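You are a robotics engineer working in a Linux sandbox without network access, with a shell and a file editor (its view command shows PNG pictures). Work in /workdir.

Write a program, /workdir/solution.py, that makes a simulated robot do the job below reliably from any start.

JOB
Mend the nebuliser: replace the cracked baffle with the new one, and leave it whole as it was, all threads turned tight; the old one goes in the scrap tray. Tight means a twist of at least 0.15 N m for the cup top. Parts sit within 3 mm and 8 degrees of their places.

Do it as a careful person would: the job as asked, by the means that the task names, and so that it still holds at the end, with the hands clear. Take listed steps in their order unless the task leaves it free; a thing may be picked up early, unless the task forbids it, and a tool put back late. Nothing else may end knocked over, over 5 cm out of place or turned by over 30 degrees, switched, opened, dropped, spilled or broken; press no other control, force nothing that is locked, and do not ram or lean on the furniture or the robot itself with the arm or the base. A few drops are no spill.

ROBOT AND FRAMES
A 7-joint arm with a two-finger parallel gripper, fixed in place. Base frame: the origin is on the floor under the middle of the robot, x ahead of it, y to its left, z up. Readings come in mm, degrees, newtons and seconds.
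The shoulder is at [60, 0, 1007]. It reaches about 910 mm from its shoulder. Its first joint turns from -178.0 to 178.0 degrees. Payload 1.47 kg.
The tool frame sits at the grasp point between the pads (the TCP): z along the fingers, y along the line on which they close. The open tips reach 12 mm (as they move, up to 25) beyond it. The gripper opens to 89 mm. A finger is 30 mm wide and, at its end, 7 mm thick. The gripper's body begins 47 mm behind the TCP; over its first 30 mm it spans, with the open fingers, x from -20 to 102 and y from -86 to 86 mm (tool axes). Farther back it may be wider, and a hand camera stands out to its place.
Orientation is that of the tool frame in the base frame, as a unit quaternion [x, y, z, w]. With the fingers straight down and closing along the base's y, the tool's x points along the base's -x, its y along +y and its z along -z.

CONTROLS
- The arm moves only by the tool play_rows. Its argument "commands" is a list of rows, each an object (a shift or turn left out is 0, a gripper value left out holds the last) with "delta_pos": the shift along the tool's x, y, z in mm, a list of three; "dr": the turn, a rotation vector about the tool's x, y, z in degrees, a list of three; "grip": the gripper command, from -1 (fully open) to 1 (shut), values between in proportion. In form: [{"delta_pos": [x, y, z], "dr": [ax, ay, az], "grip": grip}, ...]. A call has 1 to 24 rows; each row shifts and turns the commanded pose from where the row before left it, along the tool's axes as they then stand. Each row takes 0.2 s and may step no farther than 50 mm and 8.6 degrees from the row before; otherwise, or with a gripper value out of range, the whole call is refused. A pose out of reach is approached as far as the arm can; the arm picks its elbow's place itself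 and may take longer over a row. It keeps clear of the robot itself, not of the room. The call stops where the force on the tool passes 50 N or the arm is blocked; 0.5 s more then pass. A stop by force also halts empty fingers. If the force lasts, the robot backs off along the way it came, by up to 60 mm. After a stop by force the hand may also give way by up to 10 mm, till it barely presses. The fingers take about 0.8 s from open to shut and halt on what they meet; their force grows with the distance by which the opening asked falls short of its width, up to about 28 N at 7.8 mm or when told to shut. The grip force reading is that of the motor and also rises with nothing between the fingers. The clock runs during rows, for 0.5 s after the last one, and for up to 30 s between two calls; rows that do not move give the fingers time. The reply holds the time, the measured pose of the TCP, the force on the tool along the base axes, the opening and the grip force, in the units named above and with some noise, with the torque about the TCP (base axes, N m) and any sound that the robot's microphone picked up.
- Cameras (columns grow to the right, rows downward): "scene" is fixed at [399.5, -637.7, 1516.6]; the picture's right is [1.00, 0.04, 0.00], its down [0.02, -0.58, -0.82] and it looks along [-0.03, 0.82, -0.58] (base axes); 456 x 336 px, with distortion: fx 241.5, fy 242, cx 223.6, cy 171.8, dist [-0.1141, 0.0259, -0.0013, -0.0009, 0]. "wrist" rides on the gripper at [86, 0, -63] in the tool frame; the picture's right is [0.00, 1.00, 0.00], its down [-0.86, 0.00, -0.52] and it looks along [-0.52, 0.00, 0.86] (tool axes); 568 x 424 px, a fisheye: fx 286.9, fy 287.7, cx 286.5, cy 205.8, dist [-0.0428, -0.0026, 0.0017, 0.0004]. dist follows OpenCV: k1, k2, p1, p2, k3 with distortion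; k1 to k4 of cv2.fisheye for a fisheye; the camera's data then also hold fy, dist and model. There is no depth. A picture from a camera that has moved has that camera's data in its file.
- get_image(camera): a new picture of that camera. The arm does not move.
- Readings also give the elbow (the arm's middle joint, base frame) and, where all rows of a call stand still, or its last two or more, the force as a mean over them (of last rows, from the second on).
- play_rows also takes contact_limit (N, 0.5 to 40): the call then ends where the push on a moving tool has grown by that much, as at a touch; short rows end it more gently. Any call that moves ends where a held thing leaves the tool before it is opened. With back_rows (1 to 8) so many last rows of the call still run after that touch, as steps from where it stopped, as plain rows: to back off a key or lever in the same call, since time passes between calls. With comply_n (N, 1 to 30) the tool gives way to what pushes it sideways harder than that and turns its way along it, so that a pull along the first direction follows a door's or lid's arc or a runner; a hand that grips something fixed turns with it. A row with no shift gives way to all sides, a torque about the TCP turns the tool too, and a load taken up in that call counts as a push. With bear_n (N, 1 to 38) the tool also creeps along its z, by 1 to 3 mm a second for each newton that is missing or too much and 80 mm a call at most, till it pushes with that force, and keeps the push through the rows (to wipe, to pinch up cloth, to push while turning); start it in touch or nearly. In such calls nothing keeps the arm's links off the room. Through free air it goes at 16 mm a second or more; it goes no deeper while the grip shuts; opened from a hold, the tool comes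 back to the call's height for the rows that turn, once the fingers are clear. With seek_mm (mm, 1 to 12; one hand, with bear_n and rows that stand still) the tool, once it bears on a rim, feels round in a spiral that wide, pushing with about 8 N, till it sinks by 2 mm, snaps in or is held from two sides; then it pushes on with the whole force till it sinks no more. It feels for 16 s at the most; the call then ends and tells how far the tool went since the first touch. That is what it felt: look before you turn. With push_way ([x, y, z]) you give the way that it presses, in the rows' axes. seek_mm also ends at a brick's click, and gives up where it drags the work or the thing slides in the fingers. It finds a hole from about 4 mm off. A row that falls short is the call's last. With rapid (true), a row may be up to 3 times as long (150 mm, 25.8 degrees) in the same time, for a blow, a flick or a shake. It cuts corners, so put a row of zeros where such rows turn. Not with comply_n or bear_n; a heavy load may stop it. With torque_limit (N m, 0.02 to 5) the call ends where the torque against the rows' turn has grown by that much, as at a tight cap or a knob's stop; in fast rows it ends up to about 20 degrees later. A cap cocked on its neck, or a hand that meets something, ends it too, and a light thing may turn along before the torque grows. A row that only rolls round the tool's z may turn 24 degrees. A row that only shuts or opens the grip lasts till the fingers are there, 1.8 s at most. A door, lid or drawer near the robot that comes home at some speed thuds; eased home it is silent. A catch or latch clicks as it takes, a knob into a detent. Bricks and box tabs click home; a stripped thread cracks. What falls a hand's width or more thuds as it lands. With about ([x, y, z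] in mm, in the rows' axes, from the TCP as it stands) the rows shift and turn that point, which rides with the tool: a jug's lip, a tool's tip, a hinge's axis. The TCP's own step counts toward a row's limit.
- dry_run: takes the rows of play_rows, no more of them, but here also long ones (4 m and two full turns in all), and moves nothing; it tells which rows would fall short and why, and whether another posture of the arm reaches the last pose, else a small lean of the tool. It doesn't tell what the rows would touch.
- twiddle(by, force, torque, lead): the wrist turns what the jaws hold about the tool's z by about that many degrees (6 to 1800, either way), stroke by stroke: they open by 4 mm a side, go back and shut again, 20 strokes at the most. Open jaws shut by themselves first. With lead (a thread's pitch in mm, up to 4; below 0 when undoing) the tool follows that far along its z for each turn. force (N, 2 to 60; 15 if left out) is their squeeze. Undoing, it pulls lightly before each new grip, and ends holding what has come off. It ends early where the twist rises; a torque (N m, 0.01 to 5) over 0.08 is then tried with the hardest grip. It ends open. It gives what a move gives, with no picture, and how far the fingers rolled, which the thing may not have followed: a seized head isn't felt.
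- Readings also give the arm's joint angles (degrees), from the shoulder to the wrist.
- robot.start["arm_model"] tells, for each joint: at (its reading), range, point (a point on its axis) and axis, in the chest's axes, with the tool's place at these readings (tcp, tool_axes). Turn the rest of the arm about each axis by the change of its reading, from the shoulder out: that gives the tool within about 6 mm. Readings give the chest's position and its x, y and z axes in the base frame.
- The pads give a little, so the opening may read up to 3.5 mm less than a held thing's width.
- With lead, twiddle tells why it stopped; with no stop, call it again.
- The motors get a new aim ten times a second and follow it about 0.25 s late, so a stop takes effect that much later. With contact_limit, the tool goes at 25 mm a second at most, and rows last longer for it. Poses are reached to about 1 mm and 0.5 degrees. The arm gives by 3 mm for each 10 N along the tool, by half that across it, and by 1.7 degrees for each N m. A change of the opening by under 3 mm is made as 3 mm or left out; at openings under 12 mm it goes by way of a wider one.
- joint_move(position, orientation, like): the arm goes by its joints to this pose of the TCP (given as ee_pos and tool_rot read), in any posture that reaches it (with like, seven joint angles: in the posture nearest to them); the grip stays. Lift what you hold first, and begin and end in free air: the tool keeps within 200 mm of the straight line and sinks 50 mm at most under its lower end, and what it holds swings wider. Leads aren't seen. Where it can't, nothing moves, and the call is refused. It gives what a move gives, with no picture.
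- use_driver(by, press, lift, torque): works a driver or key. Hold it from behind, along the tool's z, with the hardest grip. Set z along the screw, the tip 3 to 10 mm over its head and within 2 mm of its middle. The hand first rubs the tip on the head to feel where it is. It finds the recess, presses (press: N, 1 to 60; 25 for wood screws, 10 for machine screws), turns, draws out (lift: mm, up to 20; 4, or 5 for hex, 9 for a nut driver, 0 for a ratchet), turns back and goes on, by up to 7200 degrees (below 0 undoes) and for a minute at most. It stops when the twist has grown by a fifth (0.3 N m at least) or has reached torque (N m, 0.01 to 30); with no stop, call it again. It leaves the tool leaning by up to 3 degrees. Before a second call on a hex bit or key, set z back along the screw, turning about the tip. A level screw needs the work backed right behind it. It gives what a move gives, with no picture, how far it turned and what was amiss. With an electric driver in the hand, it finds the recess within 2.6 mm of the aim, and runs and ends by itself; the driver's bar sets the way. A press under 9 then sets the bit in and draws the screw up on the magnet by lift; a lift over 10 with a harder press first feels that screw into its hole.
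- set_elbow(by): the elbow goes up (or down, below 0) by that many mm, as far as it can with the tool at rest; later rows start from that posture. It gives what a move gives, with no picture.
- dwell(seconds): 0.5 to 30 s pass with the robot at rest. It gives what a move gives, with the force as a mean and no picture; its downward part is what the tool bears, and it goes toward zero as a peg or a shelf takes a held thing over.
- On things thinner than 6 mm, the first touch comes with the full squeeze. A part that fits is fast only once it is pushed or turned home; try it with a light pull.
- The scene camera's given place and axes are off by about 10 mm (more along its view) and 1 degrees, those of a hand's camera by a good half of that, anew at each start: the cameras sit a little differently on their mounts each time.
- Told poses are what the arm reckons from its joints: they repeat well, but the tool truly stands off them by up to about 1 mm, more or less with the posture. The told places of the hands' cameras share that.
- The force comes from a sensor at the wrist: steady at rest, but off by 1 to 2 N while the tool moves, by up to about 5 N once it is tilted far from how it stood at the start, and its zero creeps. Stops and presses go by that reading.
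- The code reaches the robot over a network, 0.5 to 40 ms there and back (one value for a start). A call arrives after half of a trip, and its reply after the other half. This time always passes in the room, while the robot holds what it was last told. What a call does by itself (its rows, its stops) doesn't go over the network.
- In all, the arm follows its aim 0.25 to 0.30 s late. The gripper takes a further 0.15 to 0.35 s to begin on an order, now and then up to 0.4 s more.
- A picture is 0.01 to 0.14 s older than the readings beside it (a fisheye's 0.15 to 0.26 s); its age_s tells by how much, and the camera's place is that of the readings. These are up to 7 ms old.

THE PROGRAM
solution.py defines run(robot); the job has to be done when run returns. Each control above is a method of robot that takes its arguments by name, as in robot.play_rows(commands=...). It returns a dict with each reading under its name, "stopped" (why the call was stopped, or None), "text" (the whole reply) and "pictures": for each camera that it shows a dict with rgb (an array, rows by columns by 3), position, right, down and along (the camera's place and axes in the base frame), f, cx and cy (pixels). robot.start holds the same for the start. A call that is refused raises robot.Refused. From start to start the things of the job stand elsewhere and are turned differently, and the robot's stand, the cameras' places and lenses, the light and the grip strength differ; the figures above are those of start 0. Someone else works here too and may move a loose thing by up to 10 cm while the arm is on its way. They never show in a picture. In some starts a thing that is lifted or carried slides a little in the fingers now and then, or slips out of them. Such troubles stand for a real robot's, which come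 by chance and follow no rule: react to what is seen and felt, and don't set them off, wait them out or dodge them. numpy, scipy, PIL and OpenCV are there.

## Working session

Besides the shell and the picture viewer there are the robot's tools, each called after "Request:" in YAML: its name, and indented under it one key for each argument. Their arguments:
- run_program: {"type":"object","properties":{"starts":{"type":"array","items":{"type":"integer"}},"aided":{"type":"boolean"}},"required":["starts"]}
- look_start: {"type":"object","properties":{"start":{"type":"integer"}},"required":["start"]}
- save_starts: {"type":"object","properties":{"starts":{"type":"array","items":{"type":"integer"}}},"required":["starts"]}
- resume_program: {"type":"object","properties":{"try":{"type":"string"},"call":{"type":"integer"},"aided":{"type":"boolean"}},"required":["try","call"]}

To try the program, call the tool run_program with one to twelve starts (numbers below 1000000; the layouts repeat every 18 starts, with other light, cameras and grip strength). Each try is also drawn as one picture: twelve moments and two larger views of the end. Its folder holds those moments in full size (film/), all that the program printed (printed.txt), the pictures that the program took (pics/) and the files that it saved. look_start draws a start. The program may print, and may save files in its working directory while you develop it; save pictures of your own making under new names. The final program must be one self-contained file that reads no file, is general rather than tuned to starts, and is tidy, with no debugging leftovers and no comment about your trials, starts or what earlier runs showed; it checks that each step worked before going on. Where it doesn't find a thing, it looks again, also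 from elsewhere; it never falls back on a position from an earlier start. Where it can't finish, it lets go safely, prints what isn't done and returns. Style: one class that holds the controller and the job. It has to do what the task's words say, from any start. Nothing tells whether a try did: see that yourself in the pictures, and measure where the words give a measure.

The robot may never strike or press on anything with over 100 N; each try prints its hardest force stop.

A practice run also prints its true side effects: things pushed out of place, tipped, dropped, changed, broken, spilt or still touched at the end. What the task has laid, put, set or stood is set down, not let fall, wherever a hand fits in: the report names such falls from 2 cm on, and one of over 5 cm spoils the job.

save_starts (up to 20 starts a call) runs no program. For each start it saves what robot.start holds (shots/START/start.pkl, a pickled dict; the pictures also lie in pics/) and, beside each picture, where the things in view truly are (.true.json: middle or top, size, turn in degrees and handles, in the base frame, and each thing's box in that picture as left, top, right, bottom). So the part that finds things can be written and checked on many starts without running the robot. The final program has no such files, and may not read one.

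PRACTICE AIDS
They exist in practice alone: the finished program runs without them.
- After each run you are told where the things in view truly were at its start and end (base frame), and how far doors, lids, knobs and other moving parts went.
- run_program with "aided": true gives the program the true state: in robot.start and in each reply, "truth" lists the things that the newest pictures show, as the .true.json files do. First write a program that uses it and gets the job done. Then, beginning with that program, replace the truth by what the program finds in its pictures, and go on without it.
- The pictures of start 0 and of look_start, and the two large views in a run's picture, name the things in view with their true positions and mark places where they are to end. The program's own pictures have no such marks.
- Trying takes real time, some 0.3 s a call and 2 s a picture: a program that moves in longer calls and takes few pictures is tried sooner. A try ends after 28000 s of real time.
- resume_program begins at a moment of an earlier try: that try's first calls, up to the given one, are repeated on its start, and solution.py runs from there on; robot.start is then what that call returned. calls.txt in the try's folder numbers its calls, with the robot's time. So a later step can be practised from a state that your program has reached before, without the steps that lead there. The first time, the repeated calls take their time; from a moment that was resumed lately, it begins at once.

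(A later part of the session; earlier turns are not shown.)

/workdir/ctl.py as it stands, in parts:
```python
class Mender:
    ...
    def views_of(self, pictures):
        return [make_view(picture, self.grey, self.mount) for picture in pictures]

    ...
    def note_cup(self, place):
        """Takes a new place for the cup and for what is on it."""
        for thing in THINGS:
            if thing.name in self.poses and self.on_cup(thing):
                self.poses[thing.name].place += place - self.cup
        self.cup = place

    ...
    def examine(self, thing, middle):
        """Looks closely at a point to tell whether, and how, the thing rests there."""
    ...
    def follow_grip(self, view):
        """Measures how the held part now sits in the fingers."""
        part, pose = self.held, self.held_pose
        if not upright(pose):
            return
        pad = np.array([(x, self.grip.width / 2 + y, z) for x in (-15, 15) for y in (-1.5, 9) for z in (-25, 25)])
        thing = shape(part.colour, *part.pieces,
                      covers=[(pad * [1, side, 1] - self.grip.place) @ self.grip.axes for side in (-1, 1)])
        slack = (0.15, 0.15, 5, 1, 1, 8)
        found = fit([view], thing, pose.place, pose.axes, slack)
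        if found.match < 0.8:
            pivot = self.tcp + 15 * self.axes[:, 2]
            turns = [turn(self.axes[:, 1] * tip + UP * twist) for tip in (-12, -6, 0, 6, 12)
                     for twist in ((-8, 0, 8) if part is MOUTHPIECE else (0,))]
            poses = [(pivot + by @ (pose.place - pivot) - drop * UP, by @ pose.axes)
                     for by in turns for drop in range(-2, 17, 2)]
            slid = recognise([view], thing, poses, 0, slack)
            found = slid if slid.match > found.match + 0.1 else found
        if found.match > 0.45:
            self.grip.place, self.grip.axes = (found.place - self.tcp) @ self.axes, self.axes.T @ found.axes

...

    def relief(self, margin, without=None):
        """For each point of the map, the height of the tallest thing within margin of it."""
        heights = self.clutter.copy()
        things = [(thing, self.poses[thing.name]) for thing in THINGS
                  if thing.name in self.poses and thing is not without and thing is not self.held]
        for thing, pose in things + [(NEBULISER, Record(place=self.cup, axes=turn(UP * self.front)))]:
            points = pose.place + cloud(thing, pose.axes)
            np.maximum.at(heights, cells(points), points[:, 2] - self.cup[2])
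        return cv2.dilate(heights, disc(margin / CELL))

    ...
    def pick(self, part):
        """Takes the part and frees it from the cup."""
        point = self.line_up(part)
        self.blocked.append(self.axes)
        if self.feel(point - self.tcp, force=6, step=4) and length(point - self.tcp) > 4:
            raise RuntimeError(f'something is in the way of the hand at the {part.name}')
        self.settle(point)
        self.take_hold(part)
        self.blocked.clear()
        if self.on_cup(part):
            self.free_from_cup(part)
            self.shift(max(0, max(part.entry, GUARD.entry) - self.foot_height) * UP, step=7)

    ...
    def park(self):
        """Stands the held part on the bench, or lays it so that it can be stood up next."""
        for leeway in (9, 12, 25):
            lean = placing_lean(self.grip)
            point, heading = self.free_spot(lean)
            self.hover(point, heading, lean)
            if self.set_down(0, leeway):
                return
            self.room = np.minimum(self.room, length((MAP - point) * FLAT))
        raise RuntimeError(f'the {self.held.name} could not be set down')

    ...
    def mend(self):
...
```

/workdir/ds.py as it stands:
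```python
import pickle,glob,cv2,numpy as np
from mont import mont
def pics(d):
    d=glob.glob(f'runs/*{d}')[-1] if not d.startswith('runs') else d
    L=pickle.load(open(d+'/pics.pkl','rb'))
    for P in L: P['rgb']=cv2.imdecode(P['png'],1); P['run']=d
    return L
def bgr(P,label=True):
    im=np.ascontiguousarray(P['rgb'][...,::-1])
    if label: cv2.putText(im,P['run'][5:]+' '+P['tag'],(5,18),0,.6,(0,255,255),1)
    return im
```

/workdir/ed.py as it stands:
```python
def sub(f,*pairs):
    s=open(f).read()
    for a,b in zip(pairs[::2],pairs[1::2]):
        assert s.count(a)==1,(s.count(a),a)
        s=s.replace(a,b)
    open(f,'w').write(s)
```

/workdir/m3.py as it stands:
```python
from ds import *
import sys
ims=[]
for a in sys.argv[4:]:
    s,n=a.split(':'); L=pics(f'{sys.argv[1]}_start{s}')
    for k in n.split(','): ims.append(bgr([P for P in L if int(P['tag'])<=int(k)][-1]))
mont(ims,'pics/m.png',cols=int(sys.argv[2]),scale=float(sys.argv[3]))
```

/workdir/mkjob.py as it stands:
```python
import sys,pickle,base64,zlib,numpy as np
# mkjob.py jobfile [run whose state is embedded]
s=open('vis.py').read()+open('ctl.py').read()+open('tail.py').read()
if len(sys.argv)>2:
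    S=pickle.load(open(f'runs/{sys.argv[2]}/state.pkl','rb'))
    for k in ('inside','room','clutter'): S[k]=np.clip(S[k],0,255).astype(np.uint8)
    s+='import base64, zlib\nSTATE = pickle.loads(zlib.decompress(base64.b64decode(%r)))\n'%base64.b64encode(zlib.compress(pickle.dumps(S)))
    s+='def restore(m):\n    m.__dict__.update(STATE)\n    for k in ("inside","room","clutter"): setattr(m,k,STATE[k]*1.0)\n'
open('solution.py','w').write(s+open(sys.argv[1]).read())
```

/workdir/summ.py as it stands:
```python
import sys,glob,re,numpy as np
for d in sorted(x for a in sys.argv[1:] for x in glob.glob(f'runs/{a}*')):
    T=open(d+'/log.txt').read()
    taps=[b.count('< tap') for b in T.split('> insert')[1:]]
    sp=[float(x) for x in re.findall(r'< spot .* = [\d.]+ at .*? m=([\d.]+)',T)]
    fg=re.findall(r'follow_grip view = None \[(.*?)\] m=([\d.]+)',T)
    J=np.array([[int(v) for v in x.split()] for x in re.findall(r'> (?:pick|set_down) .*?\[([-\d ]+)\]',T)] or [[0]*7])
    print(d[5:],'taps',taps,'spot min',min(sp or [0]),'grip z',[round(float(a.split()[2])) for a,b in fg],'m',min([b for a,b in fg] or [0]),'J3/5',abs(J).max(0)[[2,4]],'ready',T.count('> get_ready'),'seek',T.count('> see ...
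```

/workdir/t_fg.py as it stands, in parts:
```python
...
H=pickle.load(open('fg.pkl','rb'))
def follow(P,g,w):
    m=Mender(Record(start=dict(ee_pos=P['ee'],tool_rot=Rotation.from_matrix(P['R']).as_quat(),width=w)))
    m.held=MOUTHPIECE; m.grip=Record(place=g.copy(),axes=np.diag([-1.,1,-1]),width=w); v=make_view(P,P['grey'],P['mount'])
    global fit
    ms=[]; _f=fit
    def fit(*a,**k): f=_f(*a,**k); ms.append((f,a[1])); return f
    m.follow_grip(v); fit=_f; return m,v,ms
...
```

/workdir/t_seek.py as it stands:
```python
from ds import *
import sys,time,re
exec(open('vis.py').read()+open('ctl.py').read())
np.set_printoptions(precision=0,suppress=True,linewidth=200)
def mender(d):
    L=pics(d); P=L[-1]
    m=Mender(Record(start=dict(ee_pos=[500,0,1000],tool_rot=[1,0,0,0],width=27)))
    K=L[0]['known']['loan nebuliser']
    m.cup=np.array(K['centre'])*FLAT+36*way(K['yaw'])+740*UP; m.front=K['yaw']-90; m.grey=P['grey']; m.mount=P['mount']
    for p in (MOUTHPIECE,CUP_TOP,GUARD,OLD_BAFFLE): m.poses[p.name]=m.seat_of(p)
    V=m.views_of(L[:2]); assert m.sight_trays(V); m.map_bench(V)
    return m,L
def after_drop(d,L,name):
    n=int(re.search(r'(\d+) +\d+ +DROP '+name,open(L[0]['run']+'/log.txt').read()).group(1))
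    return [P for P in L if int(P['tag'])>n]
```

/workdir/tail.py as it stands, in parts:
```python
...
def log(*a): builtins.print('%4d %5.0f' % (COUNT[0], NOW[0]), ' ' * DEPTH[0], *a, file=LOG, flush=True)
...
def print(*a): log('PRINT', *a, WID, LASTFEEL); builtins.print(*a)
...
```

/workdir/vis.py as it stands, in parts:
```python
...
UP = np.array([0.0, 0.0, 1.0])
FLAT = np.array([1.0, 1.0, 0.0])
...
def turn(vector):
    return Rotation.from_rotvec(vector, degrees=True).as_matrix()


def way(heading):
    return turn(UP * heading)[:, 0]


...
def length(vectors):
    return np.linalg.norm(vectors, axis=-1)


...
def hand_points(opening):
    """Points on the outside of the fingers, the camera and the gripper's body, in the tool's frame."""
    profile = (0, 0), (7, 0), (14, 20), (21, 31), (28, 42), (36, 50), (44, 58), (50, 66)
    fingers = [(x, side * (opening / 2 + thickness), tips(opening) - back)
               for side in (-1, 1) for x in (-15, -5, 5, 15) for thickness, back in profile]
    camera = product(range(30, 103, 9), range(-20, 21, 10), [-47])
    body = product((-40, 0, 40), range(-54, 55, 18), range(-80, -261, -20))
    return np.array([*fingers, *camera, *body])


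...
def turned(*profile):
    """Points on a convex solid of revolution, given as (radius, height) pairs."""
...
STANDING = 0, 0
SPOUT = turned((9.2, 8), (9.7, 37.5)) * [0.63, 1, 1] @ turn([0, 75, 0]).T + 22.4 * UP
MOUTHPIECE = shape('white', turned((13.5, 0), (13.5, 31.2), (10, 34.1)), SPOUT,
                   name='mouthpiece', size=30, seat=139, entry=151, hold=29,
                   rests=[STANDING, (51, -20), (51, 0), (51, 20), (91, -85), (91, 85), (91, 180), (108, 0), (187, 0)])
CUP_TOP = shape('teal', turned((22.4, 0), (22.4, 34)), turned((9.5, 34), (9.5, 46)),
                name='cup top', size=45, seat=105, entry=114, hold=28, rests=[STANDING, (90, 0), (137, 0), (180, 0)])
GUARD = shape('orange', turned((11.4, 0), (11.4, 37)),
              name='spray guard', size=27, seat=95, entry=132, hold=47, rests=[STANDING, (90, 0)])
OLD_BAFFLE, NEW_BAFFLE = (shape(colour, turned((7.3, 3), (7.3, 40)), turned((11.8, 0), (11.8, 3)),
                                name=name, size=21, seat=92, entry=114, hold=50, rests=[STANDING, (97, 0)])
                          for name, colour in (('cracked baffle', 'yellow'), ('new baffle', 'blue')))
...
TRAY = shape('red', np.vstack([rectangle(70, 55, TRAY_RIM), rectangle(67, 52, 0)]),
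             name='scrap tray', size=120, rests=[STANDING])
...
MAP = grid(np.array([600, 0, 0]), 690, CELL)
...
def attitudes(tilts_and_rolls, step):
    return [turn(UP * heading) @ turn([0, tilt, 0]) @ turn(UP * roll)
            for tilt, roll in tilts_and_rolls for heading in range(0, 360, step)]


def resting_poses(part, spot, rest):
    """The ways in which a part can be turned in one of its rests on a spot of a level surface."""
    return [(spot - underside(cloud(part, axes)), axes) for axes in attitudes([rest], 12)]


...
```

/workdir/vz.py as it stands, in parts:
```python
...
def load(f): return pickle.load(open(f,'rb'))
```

View /workdir/pics/m.png

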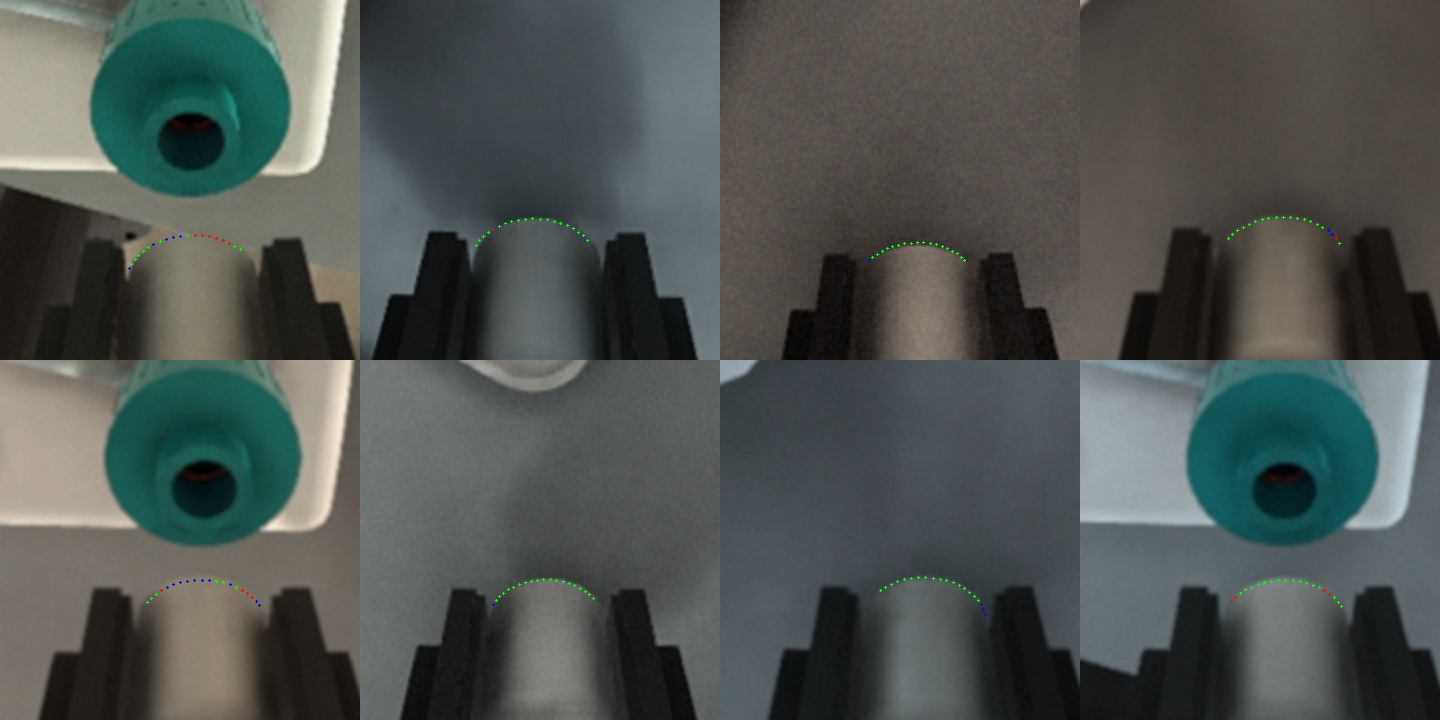

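```bash
cd /workdir && cat > t_mod2.py <<'EOF'
__name__='x'
exec(open('t_fg.py').read())
C=pickle.load(open('mod.pkl','rb')); H=H[int(sys.argv[1])::2]
VV={}
_mv=make_view
def make_view(P,g,mo): 
    if id(P) not in VV: VV[id(P)]=_mv(P,g,mo)
    return VV[id(P)]
def recognise(*a): return Record(match=0)
def score(p):
    S=turned((p[0],8),(p[1],p[2]))*[p[3]/10,1,1]@turn([0,p[4]*2,0]).T+p[5]*UP
    MOUTHPIECE.pieces=[turned((13.5,0),(13.5,p[6]),(p[7],p[8])),S]
    return np.array([np.mean([fit(V,MOUTHPIECE,q.place,q.axes,(30,30,.7,2,2,10)).match for V,q in C]),np.mean([follow(*h)[2][0][0].match for h in H])])
np.set_printoptions(precision=2)
print(score([8.6,10,37,5.7,37.3,24.2,32,9.5,33.4]))
p=np.array([9.2,9.7,37.5,6.3,37.5,22.4,31.2,10,34.1]); b=score(p); print(b)
for st in (.8,.6,.4,.3):
    for i in range(8,-1,-1):
        for s in (st,-st):
            q=p.copy(); q[i]+=s
            if q[8]<=q[6]+.2: continue
            c=score(q)
            if c.mean()>b.mean()+.001: p,b=q,c; break
    print(p,b,flush=True)
EOF
(timeout 570 python t_mod2.py 0 > o1.txt 2>&1 & timeout 570 python t_mod2.py 1 > o2.txt 2>&1; wait); cat o1.txt o2.txt
```

```text
[0.82 0.86]
[0.92 0.84]
[ 9.2  9.7 37.5  6.3 36.7 22.4 31.2 10.  34.1] [0.91 0.85]
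[ 9.2  9.7 37.5  6.3 36.7 22.4 31.8 10.6 34.7] [0.93 0.86]
[ 8.8 10.1 37.5  6.3 36.7 22.4 31.8 10.6 34.7] [0.92 0.88]
[ 8.8 10.1 37.5  6.  36.7 22.4 31.8 10.6 34.7] [0.92 0.88]
[0.82 0.89]
[0.92 0.85]
[ 9.2  9.7 37.5  6.3 37.5 22.4 31.2 10.  34.1] [0.92 0.85]
[ 8.6 10.3 37.5  6.3 36.9 22.4 31.2 10.  34.7] [0.91 0.9 ]
[ 8.6 10.3 37.5  6.3 36.9 22.  31.2 10.4 34.7] [0.92 0.9 ]
[ 8.6 10.3 37.5  6.3 36.9 22.  31.2 10.4 34.7] [0.92 0.9 ]
```

```bash
cd /workdir && python - <<'EOF'
from ed import sub
sub('vis.py',
"turned((9.2, 8), (9.7, 37.5)) * [0.63, 1, 1] @ turn([0, 75, 0]).T + 22.4 * UP", "turned((8.7, 8), (10.2, 37.5)) * [0.62, 1, 1] @ turn([0, 73.6, 0]).T + 22.2 * UP",
"turned((13.5, 0), (13.5, 31.2), (10, 34.1))", "turned((13.5, 0), (13.5, 31.5), (10.5, 34.7))",
"""    camera = product(range(30, 103, 9), range(-20, 21, 10), [-47])
""",
"""    camera = (*product(range(30, 103, 9), range(-20, 21, 10), [-47]),
              *product([102], range(-20, 21, 10), range(-55, -96, -8)))
""")
sub('ctl.py', "slid.match > found.match + 0.1", "slid.match > found.match + 0.2",
"""            raise RuntimeError(f'something is in the way""", """            self.shun(point)
            raise RuntimeError(f'something is in the way""",
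"""            self.room = np.minimum(self.room, length((MAP - point) * FLAT))
""", """            self.shun(point)
""",
"""    def relief(self""", """    def shun(self, point):
        \"\"\"Notes that a spot is less free than it looked.\"\"\"
        self.room = np.minimum(self.room, length((MAP - point) * FLAT))

    def relief(self""")
EOF
python t_fg.py; python t_ex3.py; grep -n "slid\|Trouble" runs/031_start98/log.txt | cut -c1-100; grep -B3 -A3 "not in the fingers" runs/031_start8[68]/log.txt | grep "DROP\|left the tool\|MOVED\|take_hold" | cut -c10-190
```

```text
87 5/1 z2.2 | 96 0/0 z0.9 | 96 0/0 z0.4 | 95 1/0 z0.7 | 89 1/0 z1.3 | 75>73 1/0 z1.0 | 91 0/0 z0.2 | 87 0/1 z0.3 | 78>52 0/1 z-0.0 | 92 0/0 z1.0 | 92 3/1 z1.5 | 93 0/1 z0.6 | 52>63 7/2 z2.8 | 93 0/1 z0.3 | 82 0/0 z0.3 | 89 0/1 z1.0 | 91 0/0 z0.7 | 92 0/1 z0.8 | 90 2/0 z1.9 | 94 1/1 z0.6 | 81 0/1 z-0.4 | 94 0/0 z-0.5 | 95 0/0 z1.4 | 97 0/1 z1.0 | 73>73 1/1 z0.1 | 97 0/1 z0.3 | 98 1/1 z0.2 | 66>67 0/0 z-0.5 | 91 3/1 z0.2 | 96 0/1 z-1.3 | 85 0/0 z-0.4 | 89 0/0 z0.6 | 77>80 1/0 z1.6 | 76>76 0/1 z0.4 | 96 0/1 z0.1 | 92 0/0 z0.8 | 96 0/1 z0.9 | 92 0/1 z0.6 | 90 0/0 z-0.3 | 87 0/1 z0.3 | 90 0/0 z-0.3 | 93 0/0 z0.0 | 95 1/1 z1.1 | 52>61 1/1 z2.7 | 97 0/1 z1.8 | 96 1/1 z2.2 | 96 0/0 z0.2 | 82 3/1 z1.2 | 92 0/1 z-1.0 | 93 0/1 z-0.4 | 79>57 1/1 z0.3 | 91 1/0 z0.7 | 74>80 1/1 z1.5 | 94 0/0 z0.9 | 42>91 2/0 z0.1 | 95 1/0 z1.5 | 96 0/1 z0.5 | 98 0/1 z0.2
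030_start86 True 0.82 167 [-0. -0.  1.]
028_start56 True 0.96 222 [ 1. -0.  1.]
030_start91 True 0.83 179 [ 0. -1.  1.]
030_start90 True 0.9 205 [ 0. -0.  1.]
030_start87 True 0.91 171 [1. 0. 1.]
88: 148   248  PRINT Trouble: the new baffle is not in the fingers. [14.9] [[625.8, 118.1, 793.2], [
169: 325   526  PRINT Trouble: the mouthpiece is not in the fingers. [26.7] [[513.4, 135.9, 768.1], 
start86/log.txt-  42    69    MOVED mouthpiece [517.0, -55.0, 912.0] [377.0, -170.0, 752.0] 49.0 92
start86/log.txt-  42    73    DROP mouthpiece [ 473.2 -117.2   85.3] gap to case 15
start86/log.txt- 167   317    < take_hold new baffle = None [-0.4  0.  50. ] 14.8
start86/log.txt- 169   324     DROP new baffle [504.2 -40.7 129.1] gap to case 0
start88/log.txt-  43    75    MOVED mouthpiece [570.0, -9.0, 829.0] [560.0, -27.0, 753.0] -59.0 50
start88/log.txt-  43    76    DROP mouthpiece [580.8  -1.4  59.7] gap to case 43
start88/log.txt-  60   113    MOVED mouthpiece [557.0, -27.0, 755.0] [503.0, -136.0, 784.0] -86.0 66
start88/log.txt-  60   117    # [ 531.4 -131.4  856.6] 0.0 ['stopped in row 13: the held thing left the tool; the commanded pose is now the measured one']
start88/log.txt-  61   117    MOVED mouthpiece [503.0, -136.0, 784.0] [482.0, -205.0, 752.0] 2.0 92
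start88/log.txt- 158   307    # [ 485.9 -221.6  801. ] 0.0 ['stopped in row 4: the held thing left the tool; the commanded pose is now the measured one']
start88/log.txt- 193   355    < take_hold cracked baffle = None [-0.4 -0.  50.4] 14.7
start88/log.txt- 194   356    # [ 620.5 -165.8  910.2] 0.0 ['stopped in row 5: the held thing left the tool; the commanded pose is now the measured one']
start88/log.txt- 257   449     MOVED spray guard [486.0, -223.0, 759.0] [522.0, -238.0, 751.0] -177.0 90
start88/log.txt- 257   452     DROP spray guard [ 524.  -205.7   61.9] gap to case 36
```

```bash
cd /workdir && cat > j_move.py <<'EOF'
BUDGET = 900
def job(m):
    rng = np.random.default_rng(int(abs(sum(m.tcp)) * 10))
    stage = [[MOUTHPIECE, CUP_TOP, GUARD, OLD_BAFFLE][rng.integers(4)]]; tray = [1]
    line_up = m.line_up
    def _l(p):
        if stage and p is stage[0]:
            stage.pop(); d = rng.uniform(10, 90) * way(rng.uniform(0, 360)); a = rng.uniform(-15, 15)
            log('FAKE nebuliser', p.name, d, a); m.note_cup(m.cup + d); m.front += a
        if tray and p is OLD_BAFFLE:
            tray.pop(); d = rng.uniform(40, 100) * way(rng.uniform(0, 360)); log('FAKE tray', d)
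            m.poses[TRAY.name].place += d; m.poses[TRAY.name].axes = turn(UP * rng.uniform(-25, 25)) @ m.poses[TRAY.name].axes
        return line_up(p)
    m.line_up = _l
    m.mend()
EOF
python mkjob.py j_move.py
```

```text
(no output)
```

Request:
run_program:
  starts: [101,102,103,104,105,106,107,108]
  aided: true

```text
start 101: the program ran to its end; ended at 519 s after 321 calls; force stops 0; side effects: none; picture: runs/032_start101/film.png
truly, at the start (base frame, mm): loan nebuliser middle [558.0, 8.0, 797.0], turned -107.0 degrees; new baffle middle [504.0, 255.0, 764.0], turned 93.0 degrees; cup top middle [548.0, -25.0, 868.0], turned -107.0 degrees; mouthpiece middle [536.0, -22.0, 898.0], turned -107.0 degrees; scrap tray inside top [569.0, -212.0, 744.0], turned -81.0 degrees; green t-shirt middle [447.0, -463.0, 792.0], its own corners (two of the hem, then the upper outer ends) [[557.0, -438.0, 795.0], [554.0, -514.0, 789.0], [475.0, -530.0, 791.0], [478.0, -401.0, 792.0]], the middle of its top edge [559.0, -461.0, 791.0], 28% lying open; folded green t-shirt middle [466.0, -460.0, 771.0], turned -89.0 degrees; scrap tray middle [569.0, -212.0, 755.0], turned -81.0 degrees; folded green t-shirt middle [465.0, -468.0, 750.0], turned -91.0 degrees
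truly, at the end (base frame, mm): loan nebuliser middle [558.0, 8.0, 797.0], turned -107.0 degrees; cup top middle [548.0, -26.0, 868.0], turned 82.0 degrees; mouthpiece middle [536.0, -23.0, 898.0], turned -104.0 degrees; cracked baffle middle [569.0, -213.0, 764.0], turned -114.0 degrees; scrap tray inside top [569.0, -212.0, 744.0], turned -81.0 degrees; scrap tray middle [569.0, -212.0, 755.0], turned -81.0 degrees; white spares tray middle [532.0, 220.0, 744.0], turned -93.0 degrees; nebuliser leaflet middle [774.0, 10.0, 873.0], turned -93.0 degrees
The nebuliser is mended.

start 102: the program ran to its end; ended at 476 s after 281 calls; force stops 0; side effects: none; picture: runs/032_start102/film.png
truly, at the start (base frame, mm): loan nebuliser middle [481.0, 35.0, 797.0], turned -88.0 degrees; new baffle middle [512.0, 300.0, 764.0], turned -175.0 degrees; cup top middle [482.0, 0.0, 868.0], turned -88.0 degrees; mouthpiece middle [469.0, 0.0, 898.0], turned -88.0 degrees; scrap tray inside top [515.0, -214.0, 744.0], turned -119.0 degrees; white spares tray middle [492.0, 287.0, 744.0], turned -98.0 degrees
truly, at the end (base frame, mm): loan nebuliser middle [480.0, 34.0, 797.0], turned -89.0 degrees; cup top middle [481.0, -1.0, 868.0], turned 81.0 degrees; mouthpiece middle [469.0, -1.0, 898.0], turned -88.0 degrees; cracked baffle middle [516.0, -214.0, 764.0], turned -126.0 degrees; scrap tray inside top [515.0, -214.0, 744.0], turned -119.0 degrees; scrap tray middle [515.0, -214.0, 755.0], turned -119.0 degrees; white spares tray middle [492.0, 287.0, 744.0], turned -98.0 degrees
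The nebuliser is mended.

start 103: the program ran to its end; ended at 413 s after 241 calls; force stops 0; side effects: none; picture: runs/032_start103/film.png
truly, at the start (base frame, mm): loan nebuliser middle [492.0, 59.0, 797.0], turned -73.0 degrees; new baffle middle [563.0, 311.0, 764.0], turned -20.0 degrees; cup top middle [503.0, 25.0, 868.0], turned -73.0 degrees; mouthpiece middle [491.0, 22.0, 898.0], turned -73.0 degrees; scrap tray inside top [562.0, -172.0, 744.0], turned -65.0 degrees; white spares tray middle [553.0, 316.0, 744.0], turned -92.0 degrees
truly, at the end (base frame, mm): loan nebuliser middle [492.0, 58.0, 797.0], turned -73.0 degrees; new baffle middle [563.0, 311.0, 764.0], turned -20.0 degrees; spray guard middle [450.0, -96.0, 758.0], turned -165.0 degrees; cup top middle [451.0, 210.0, 763.0], turned 20.0 degrees; mouthpiece middle [593.0, 192.0, 759.0], turned -70.0 degrees; cracked baffle middle [513.0, 231.0, 760.0], turned -171.0 degrees; scrap tray inside top [572.0, -133.0, 744.0], turned -46.0 degrees; scrap tray middle [572.0, -133.0, 755.0], turned -46.0 degrees; nebuliser leaflet middle [762.0, 58.0, 873.0], turned -90.0 degrees
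Trouble: the scrap tray is not to be found.
Trouble: the scrap tray is not to be found.
Trouble: the scrap tray is not to be found.
Trouble: the scrap tray is not to be found.
Trouble: the scrap tray is not to be found.
Not done: scrap the cracked baffle; fit the new baffle; fit the spray guard; fit the cup top; fit the mouthpiece.

start 104: the program ran to its end; ended at 418 s after 225 calls; force stops 0; side effects: none; picture: runs/032_start104/film.png
truly, at the start (base frame, mm): loan nebuliser middle [535.0, -23.0, 797.0], turned -99.0 degrees; new baffle middle [504.0, 166.0, 764.0], turned -91.0 degrees; cup top middle [529.0, -58.0, 868.0], turned -99.0 degrees; mouthpiece middle [517.0, -56.0, 898.0], turned -99.0 degrees; scrap tray inside top [539.0, -252.0, 744.0], turned -113.0 degrees; green t-shirt middle [447.0, -513.0, 792.0], its own corners (two of the hem, then the upper outer ends) [[557.0, -488.0, 795.0], [554.0, -564.0, 789.0], [475.0, -580.0, 791.0], [478.0, -451.0, 792.0]], the middle of its top edge [559.0, -511.0, 791.0], 28% lying open; scrap tray middle [539.0, -252.0, 755.0], turned -113.0 degrees; folded green t-shirt middle [466.0, -510.0, 771.0], turned -89.0 degrees
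truly, at the end (base frame, mm): loan nebuliser middle [535.0, -24.0, 797.0], turned -100.0 degrees; new baffle middle [504.0, 166.0, 764.0], turned -91.0 degrees; spray guard middle [396.0, -97.0, 758.0], turned -107.0 degrees; cup top middle [378.0, -6.0, 763.0], turned -23.0 degrees; mouthpiece middle [411.0, -169.0, 759.0], turned -85.0 degrees; cracked baffle middle [394.0, 83.0, 760.0], turned -78.0 degrees; scrap tray inside top [539.0, -252.0, 744.0], turned -113.0 degrees; white spares tray middle [504.0, 166.0, 744.0], turned -91.0 degrees; scrap tray middle [539.0, -252.0, 755.0], turned -113.0 degrees; nebuliser leaflet middle [778.0, -38.0, 873.0], turned -95.0 degrees
Trouble: the scrap tray is not to be found.
Trouble: the scrap tray is not to be found.
Trouble: the scrap tray is not to be found.
Trouble: the scrap tray is not to be found.
Trouble: the scrap tray is not to be found.
Not done: scrap the cracked baffle; fit the new baffle; fit the spray guard; fit the cup top; fit the mouthpiece.

start 105: the program ran to its end; ended at 518 s after 314 calls; force stops 0; side effects: none; picture: runs/032_start105/film.png
truly, at the start (base frame, mm): loan nebuliser middle [539.0, -50.0, 797.0], turned -104.0 degrees; new baffle middle [538.0, 202.0, 764.0], turned -17.0 degrees; cup top middle [531.0, -84.0, 868.0], turned -104.0 degrees; mouthpiece middle [519.0, -81.0, 898.0], turned -104.0 degrees; scrap tray inside top [562.0, -300.0, 744.0], turned -99.0 degrees; white spares tray middle [568.0, 165.0, 744.0], turned -91.0 degrees
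truly, at the end (base frame, mm): loan nebuliser middle [539.0, -50.0, 797.0], turned -105.0 degrees; cup top middle [530.0, -84.0, 868.0], turned 123.0 degrees; mouthpiece middle [518.0, -80.0, 898.0], turned -105.0 degrees; cracked baffle middle [562.0, -300.0, 764.0], turned -137.0 degrees; scrap tray inside top [562.0, -300.0, 744.0], turned -99.0 degrees; scrap tray middle [562.0, -300.0, 755.0], turned -99.0 degrees; white spares tray middle [568.0, 165.0, 744.0], turned -91.0 degrees; nebuliser leaflet middle [770.0, -140.0, 873.0], turned -90.0 degrees
The nebuliser is mended.

start 106: the program ran to its end; ended at 514 s after 298 calls; force stops 1, the hardest at 54 N; side effects: none; picture: runs/032_start106/film.png
truly, at the start (base frame, mm): loan nebuliser middle [614.0, -132.0, 797.0], turned -80.0 degrees; new baffle middle [684.0, 109.0, 764.0], turned 1.0 degrees; cup top middle [620.0, -166.0, 868.0], turned -80.0 degrees; mouthpiece middle [608.0, -168.0, 898.0], turned -80.0 degrees; scrap tray inside top [665.0, -356.0, 744.0], turned -81.0 degrees; white spares tray middle [681.0, 76.0, 744.0], turned -67.0 degrees
truly, at the end (base frame, mm): loan nebuliser middle [614.0, -132.0, 797.0], turned -81.0 degrees; cup top middle [620.0, -167.0, 868.0], turned 112.0 degrees; mouthpiece middle [608.0, -169.0, 898.0], turned -80.0 degrees; cracked baffle middle [660.0, -354.0, 764.0], turned -123.0 degrees; scrap tray inside top [665.0, -356.0, 744.0], turned -81.0 degrees; scrap tray middle [665.0, -356.0, 755.0], turned -81.0 degrees; white spares tray middle [681.0, 76.0, 744.0], turned -67.0 degrees
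The nebuliser is mended.

start 107: the program ran to its end; ended at 467 s after 287 calls; force stops 0; side effects: none; picture: runs/032_start107/film.png
truly, at the start (base frame, mm): loan nebuliser middle [660.0, 51.0, 797.0], turned -83.0 degrees; new baffle middle [595.0, 258.0, 764.0], turned -173.0 degrees; cup top middle [664.0, 17.0, 868.0], turned -83.0 degrees; mouthpiece middle [652.0, 15.0, 898.0], turned -83.0 degrees; scrap tray inside top [609.0, -222.0, 744.0], turned -80.0 degrees; white spares tray middle [613.0, 246.0, 744.0], turned -57.0 degrees
truly, at the end (base frame, mm): loan nebuliser middle [660.0, 51.0, 797.0], turned -83.0 degrees; cup top middle [664.0, 16.0, 868.0], turned 126.0 degrees; mouthpiece middle [651.0, 15.0, 898.0], turned -82.0 degrees; cracked baffle middle [608.0, -223.0, 764.0], turned -114.0 degrees; scrap tray inside top [609.0, -222.0, 744.0], turned -80.0 degrees; nebuliser leaflet middle [868.0, 32.0, 873.0], turned -91.0 degrees; scrap tray middle [609.0, -222.0, 755.0], turned -80.0 degrees; white spares tray middle [613.0, 246.0, 744.0], turned -57.0 degrees
The nebuliser is mended.

start 108: the program ran to its end; ended at 505 s after 300 calls; force stops 0; side effects: none; picture: runs/032_start108/film.png
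truly, at the start (base frame, mm): loan nebuliser middle [608.0, -31.0, 797.0], turned -73.0 degrees; new baffle middle [686.0, 165.0, 764.0], turned -97.0 degrees; cup top middle [619.0, -65.0, 868.0], turned -73.0 degrees; mouthpiece middle [607.0, -68.0, 898.0], turned -73.0 degrees; scrap tray inside top [738.0, -240.0, 744.0], turned -107.0 degrees
truly, at the end (base frame, mm): loan nebuliser middle [608.0, -31.0, 797.0], turned -73.0 degrees; cup top middle [618.0, -65.0, 868.0], turned 178.0 degrees; mouthpiece middle [607.0, -69.0, 898.0], turned -71.0 degrees; cracked baffle middle [728.0, -237.0, 764.0], turned -124.0 degrees; scrap tray inside top [738.0, -240.0, 744.0], turned -107.0 degrees; white spares tray middle [686.0, 165.0, 744.0], turned -97.0 degrees; scrap tray middle [738.0, -240.0, 755.0], turned -107.0 degrees
The nebuliser is mended.
```

```bash
cd /workdir && grep -H "FAKE" runs/032*/log.txt | cut -c14-120; grep -h "examine scrap" runs/032*/log.txt | cut -c1-130 | awk 'NR<=6 || /True/'; grep -A26 "FAKE tray" runs/032_start103/log.txt | cut -c1-190;  grep "MOVED scrap" -B3 runs/032_start103/log.txt | cut -c1-190 | head; grep -A26 "FAKE tray" runs/032_start104/log.txt | grep "scrap tray" | cut -c1-190; python m3.py 032 4 0.6 103:$(grep -m1 "examine scrap" runs/032_start103/log.txt | awk '{print $1-2","$1}') 104:$(grep -m1 "examine scrap" runs/032_start104/log.txt | awk '{print $1-2","$1}')
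```

```text
t101/log.txt: 108   183    FAKE nebuliser cracked baffle [49.2 -7.7  0. ] 11.96267688005851
t101/log.txt: 108   183    FAKE tray [  4.  -42.7   0. ]
t102/log.txt: 105   187    FAKE nebuliser cracked baffle [-21.2  -7.7   0. ] -13.620649453574991
t102/log.txt: 105   187    FAKE tray [90.7 -1.6  0. ]
t103/log.txt:  25    45    FAKE nebuliser mouthpiece [28.7 11.1  0. ] -3.9566533339114613
t103/log.txt: 104   188    FAKE tray [-36.9 -56.1   0. ]
t104/log.txt:  82   151    FAKE nebuliser spray guard [54.6  4.4  0. ] -13.828334561099947
t104/log.txt: 108   194    FAKE tray [-59.5 -47.5   0. ]
t105/log.txt:  49    82    FAKE nebuliser cup top [-55.8 -58.1   0. ] -1.8219514928227518
t105/log.txt: 114   202    FAKE tray [-17.5  69.7   0. ]
t106/log.txt:  48    90    FAKE nebuliser cup top [ 17.7 -20.5   0. ] 9.69113573513718
t106/log.txt: 109   202    FAKE tray [-95.1  -7.    0. ]
t107/log.txt:  50    86    FAKE nebuliser cup top [ 37.6 -15.5   0. ] -9.360701137461065
t107/log.txt: 111   198    FAKE tray [ 12.8 -77.1   0. ]
t108/log.txt: 104   181    FAKE nebuliser cracked baffle [ 0.2 16.9  0. ] -4.702332293828222
t108/log.txt: 104   181    FAKE tray [-55.  -8.   0.]
 136   232    < examine scrap tray [ 573.  -213.   747.8] = True 0.96 err [-0.2 -0.3  0.2] tilt 0/0
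 130   231    < examine scrap tray [ 528.  -213.   747.9] = True 0.98 err [ 1.3  1.1 -0.5] tilt 0/0
 126   220    < examine scrap tray [ 564.  -168.   747.6] = False 0.43 err [-38.5 -54.7  -0.4] tilt 0/0
 138   240    < examine scrap tray [ 576.  -189.   747.6] = False 0.42 err [-38.5 -54.7  -0.4] tilt 0/0
 149   257    < examine scrap tray [ 564.  -168.   747.6] = False 0.43 err [-38.5 -54.7  -0.4] tilt 0/0
 161   277    < examine scrap tray [ 576.  -189.   747.6] = False 0.42 err [-38.5 -54.7  -0.4] tilt 0/0
 132   230    < examine scrap tray [ 564.  -300.   747.7] = True 0.97 err [-0.9 -0.7 -0.9] tilt 0/0
 127   231    < examine scrap tray [ 675.  -357.   748.4] = True 0.79 err [ 0.9 -0.9  0.3] tilt 0/0
 130   228    < examine scrap tray [ 618. -222.  748.] = True 0.97 err [-0.8 -0.2 -0.1] tilt 0/0
 130   224    < examine scrap tray [ 747.  -240.   747.1] = True 0.84 err [ 0.6  1.  -3.2] tilt 0/0
 140   241    < examine scrap tray [ 747.  -240.   747.1] = True 0.85 err [-0.4  1.  -2.1] tilt 0/0
 104   188    FAKE tray [-36.9 -56.1   0. ]
 104   188    < grip_station cracked baffle = [[502.3  25.5 881.6],18.2,0] 
 107   194    < spot cracked baffle = 0.6 at [502.1  25.  831.6] m=1.00 err [-0.9  0.  -0.4] tilt 0/0 last 1.00
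 107   194    < grip_station cracked baffle = [[502.1  25.  881.6],18.2,0] 
 109   195    < spot cracked baffle = 0.7 at [502.8  25.1 831.6] m=1.00 err [-0.2  0.1 -0.4] tilt 0/0 last 1.00
 114   201    < take_hold cracked baffle = None [ 0.4  0.  50.3] 14.8
 118   210   < spot scrap tray = None at [ 523.5 -226.7  739.6] m=0.90 err [-38.5 -54.7  -0.4] tilt 0/0 last 0.06
 118   210   > seek scrap tray 
 119   210    MOVED cracked baffle [524.0, -226.0, 810.0] [441.0, -242.0, 960.0] -117.0 17
 122   215    < guesses scrap tray [view,view] [ 523.5 -226.7  739.6] . = [[ 564.  -168.   747.6]] 
 126   220     < guesses scrap tray [view,view] [ 564.  -168.   747.6] . = [[ 564.  -171.   747.6]] 
 126   220    < examine scrap tray [ 564.  -168.   747.6] = False 0.43 err [-38.5 -54.7  -0.4] tilt 0/0
 127   220    MOVED cracked baffle [525.0, -101.0, 918.0] [403.0, -119.0, 1127.0] -91.0 38
 130   226    < guesses scrap tray [view,view] [ 523.5 -226.7  739.6] . = [[ 567.  -177.   747.6]] 
 134   233    < guesses scrap tray [view,view] [ 523.5 -226.7  739.6] . = [[ 576.  -189.   747.6]] 
 135   233     MOVED cracked baffle [488.0, 121.0, 1127.0] [498.0, -215.0, 917.0] -111.0 22
 138   240     < guesses scrap tray [view,view] [ 576.  -189.   747.6] . = [[ 567.  -174.   747.6]] 
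 138   240    < examine scrap tray [ 576.  -189.   747.6] = False 0.42 err [-38.5 -54.7  -0.4] tilt 0/0
 138   240  PRINT Trouble: the scrap tray is not to be found. [14.8] [[502.4, 24.7, 881.8], [0.4, -0.8, 0.5], [0.11, 0.05, 0.01]]
 139   242  > scrap cracked baffle 
 140   242   MOVED cracked baffle [530.0, -118.0, 925.0] [523.0, -227.0, 811.0] -117.0 0
 141   247   < spot scrap tray = None at [ 523.5 -226.7  739.6] m=0.90 err [-38.5 -54.7  -0.4] tilt 0/0 last 0.05
 141   247   > seek scrap tray 
 142   247    MOVED cracked baffle [523.0, -227.0, 811.0] [441.0, -242.0, 959.0] -118.0 17
 145   252    < guesses scrap tray [view,view] [ 523.5 -226.7  739.6] . = [[ 564.  -168.   747.6]] 
 149   257     < guesses scrap tray [view,view] [ 564.  -168.   747.6] . = [[ 564.  -171.   747.6]] 
 149   257    < examine scrap tray [ 564.  -168.   747.6] = False 0.43 err [-38.5 -54.7  -0.4] tilt 0/0
 231   390  > withdraw 
 231   390   > park 
 231   390    < free_spot -0.2 = [[522.  210.  739.6],-65.6] 
 232   390    MOVED scrap tray [562.0, -172.0, 755.0] [572.0, -133.0, 755.0] -46.0 0
 120   213   < spot scrap tray = None at [ 478.3 -297.3  740.1] m=0.68 err [-60.7 -45.3   0.1] tilt 0/0 last 0.04
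 120   213   > seek scrap tray 
 124   218    < guesses scrap tray [view,view] [ 478.3 -297.3  740.1] . = [[ 543.  -252.   748.1]] 
 128   224     < guesses scrap tray [view,view] [ 543.  -252.   748.1] . = [[ 543.  -252.   748.1]] 
 128   224    < examine scrap tray [ 543.  -252.   748.1] = False 0.42 err [-60.7 -45.3   0.1] tilt 0/0
 132   230    < guesses scrap tray [view,view] [ 478.3 -297.3  740.1] . = [[ 543.  -255.   748.1]] 
 136   237    < guesses scrap tray [view,view] [ 478.3 -297.3  740.1] . = [[ 540.  -255.   748.1]] 
 136   237  PRINT Trouble: the scrap tray is not to be found. [14.8] [[529.9, -57.3, 881.6], [0.2, 0.0, 0.1], [-0.02, 0.04, -0.01]]
 140   253   < spot scrap tray = None at [ 478.3 -297.3  740.1] m=0.68 err [-60.7 -45.3   0.1] tilt 0/0 last 0.04
 140   253   > seek scrap tray 
 144   258    < guesses scrap tray [view,view] [ 478.3 -297.3  740.1] . = [[ 543.  -252.   748.1]] 
 148   264     < guesses scrap tray [view,view] [ 543.  -252.   748.1] . = [[ 543.  -249.   748.1]] 
 148   264    < examine scrap tray [ 543.  -252.   748.1] = False 0.42 err [-60.7 -45.3   0.1] tilt 0/0
 152   270    < guesses scrap tray [view,view] [ 478.3 -297.3  740.1] . = [[ 543.  -255.   748.1]] 
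```

View /workdir/pics/m.png

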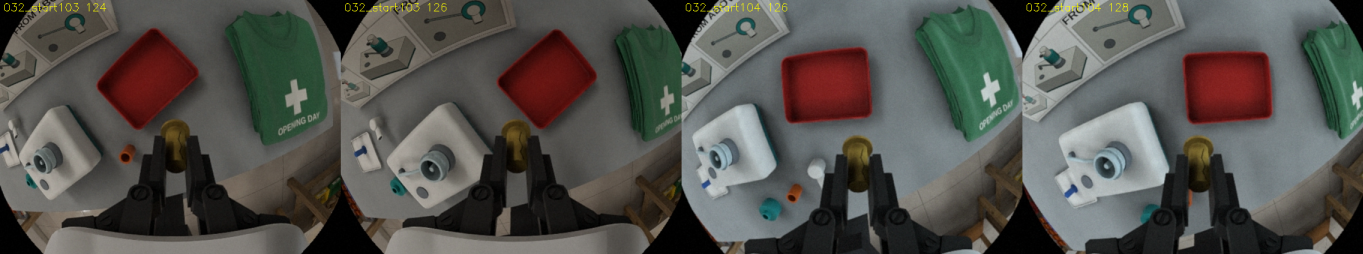

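```bash
cd /workdir && python - <<'EOF'
from ed import sub
sub('vis.py',"attitudes([rest], 12)]","attitudes([rest], min(12, 360 // part.size))]")
EOF
cat > t_tr.py <<'EOF'
exec(open('t_seek.py').read())
for d in sorted(glob.glob('runs/032*')):
    t0=time.time(); m,L=mender(d); T=open(d+'/log.txt').read(); s='%.2f %.0fs'%(m.poses[TRAY.name].match,time.time()-t0)
    n,mid=re.findall(r'(\d+) +\d+ +< examine scrap tray \[(.*?)\]',T)[0]
    P=[P for P in L if int(P['tag'])<=int(n)][-2:]; t=P[1]['known']['scrap tray']; m.views_over=lambda *a: m.views_of(P)
    print(d,s,m.poses[TRAY.name].place-t['centre'],m.examine(TRAY,np.array(mid.split(),float)),round(m.poses[TRAY.name].match,2),m.poses[TRAY.name].place-t['centre'])
EOF
python t_tr.py; python summ.py 032 | cut -c1-200
```

```text
runs/032_start101 0.93 2s [ -3.   2. -15.] True 0.96 [ -0.  -0. -15.]
runs/032_start102 0.80 2s [  1.   2. -15.] True 0.98 [  1.   1. -15.]
runs/032_start103 0.89 2s [ -2.   1. -15.] True 0.98 [ -1.   0. -16.]
runs/032_start104 0.68 2s [ -1.   2. -15.] True 0.99 [  1.   0. -16.]
runs/032_start105 0.86 2s [ -3.   2. -15.] True 0.97 [ -1.  -1. -16.]
runs/032_start106 0.70 2s [  0.   2. -15.] True 0.79 [  1.  -1. -15.]
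runs/032_start107 0.92 2s [ -1.   1. -15.] True 0.97 [ -1.  -0. -15.]
runs/032_start108 0.79 2s [ -2.   2. -15.] True 0.83 [  1.   1. -18.]
032_start101 taps [1, 1, 2, 2] spot min 0.69 grip z [27, 27, 47, 50, 50, 47, 28, 28] m 0.83 J3/5 [20  8] ready 1 seek 3 moved ['cracked baffle'] tq ['0.39'] []
032_start102 taps [1, 1, 2, 2] spot min 0.82 grip z [28, 28, 46, 49, 50, 45, 28, 29] m 0.75 J3/5 [34  7] ready 2 seek 2 moved ['cracked baffle'] tq ['0.4'] []
032_start103 taps [] spot min 0.88 grip z [30, 28, 46, 50] m 0.29 J3/5 [21 11] ready 1 seek 6 moved ['cracked baffle', 'scrap tray'] tq [] ['the scrap tray is not to be found. [14.8] [[502.4, 24.7, 88
032_start104 taps [] spot min 0.86 grip z [30, 29, 48, 50] m 0.91 J3/5 [49 11] ready 2 seek 6 moved ['cracked baffle'] tq [] ['the scrap tray is not to be found. [14.8] [[529.9, -57.3, 881.6], [0.2, 0
032_start105 taps [1, 1, 2, 2] spot min 0.81 grip z [28, 30, 47, 50, 49, 46, 28, 28] m 0.67 J3/5 [34 17] ready 3 seek 3 moved ['cracked baffle'] tq ['0.49'] []
032_start106 taps [1, 1, 2, 2] spot min 0.86 grip z [28, 28, 47, 50, 50, 47, 28, 28] m 0.64 J3/5 [55 28] ready 2 seek 3 moved ['cracked baffle'] tq ['0.53'] []
032_start107 taps [1, 1, 2, 2] spot min 0.67 grip z [28, 28, 47, 49, 50, 46, 28, 29] m 0.57 J3/5 [45 25] ready 2 seek 2 moved ['cracked baffle'] tq ['0.58'] []
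032_start108 taps [1, 1, 2, 2] spot min 0.69 grip z [28, 27, 48, 50, 51, 47, 30, 29] m 0.86 J3/5 [38 30] ready 3 seek 3 moved ['cracked baffle'] tq ['0.45'] []
```

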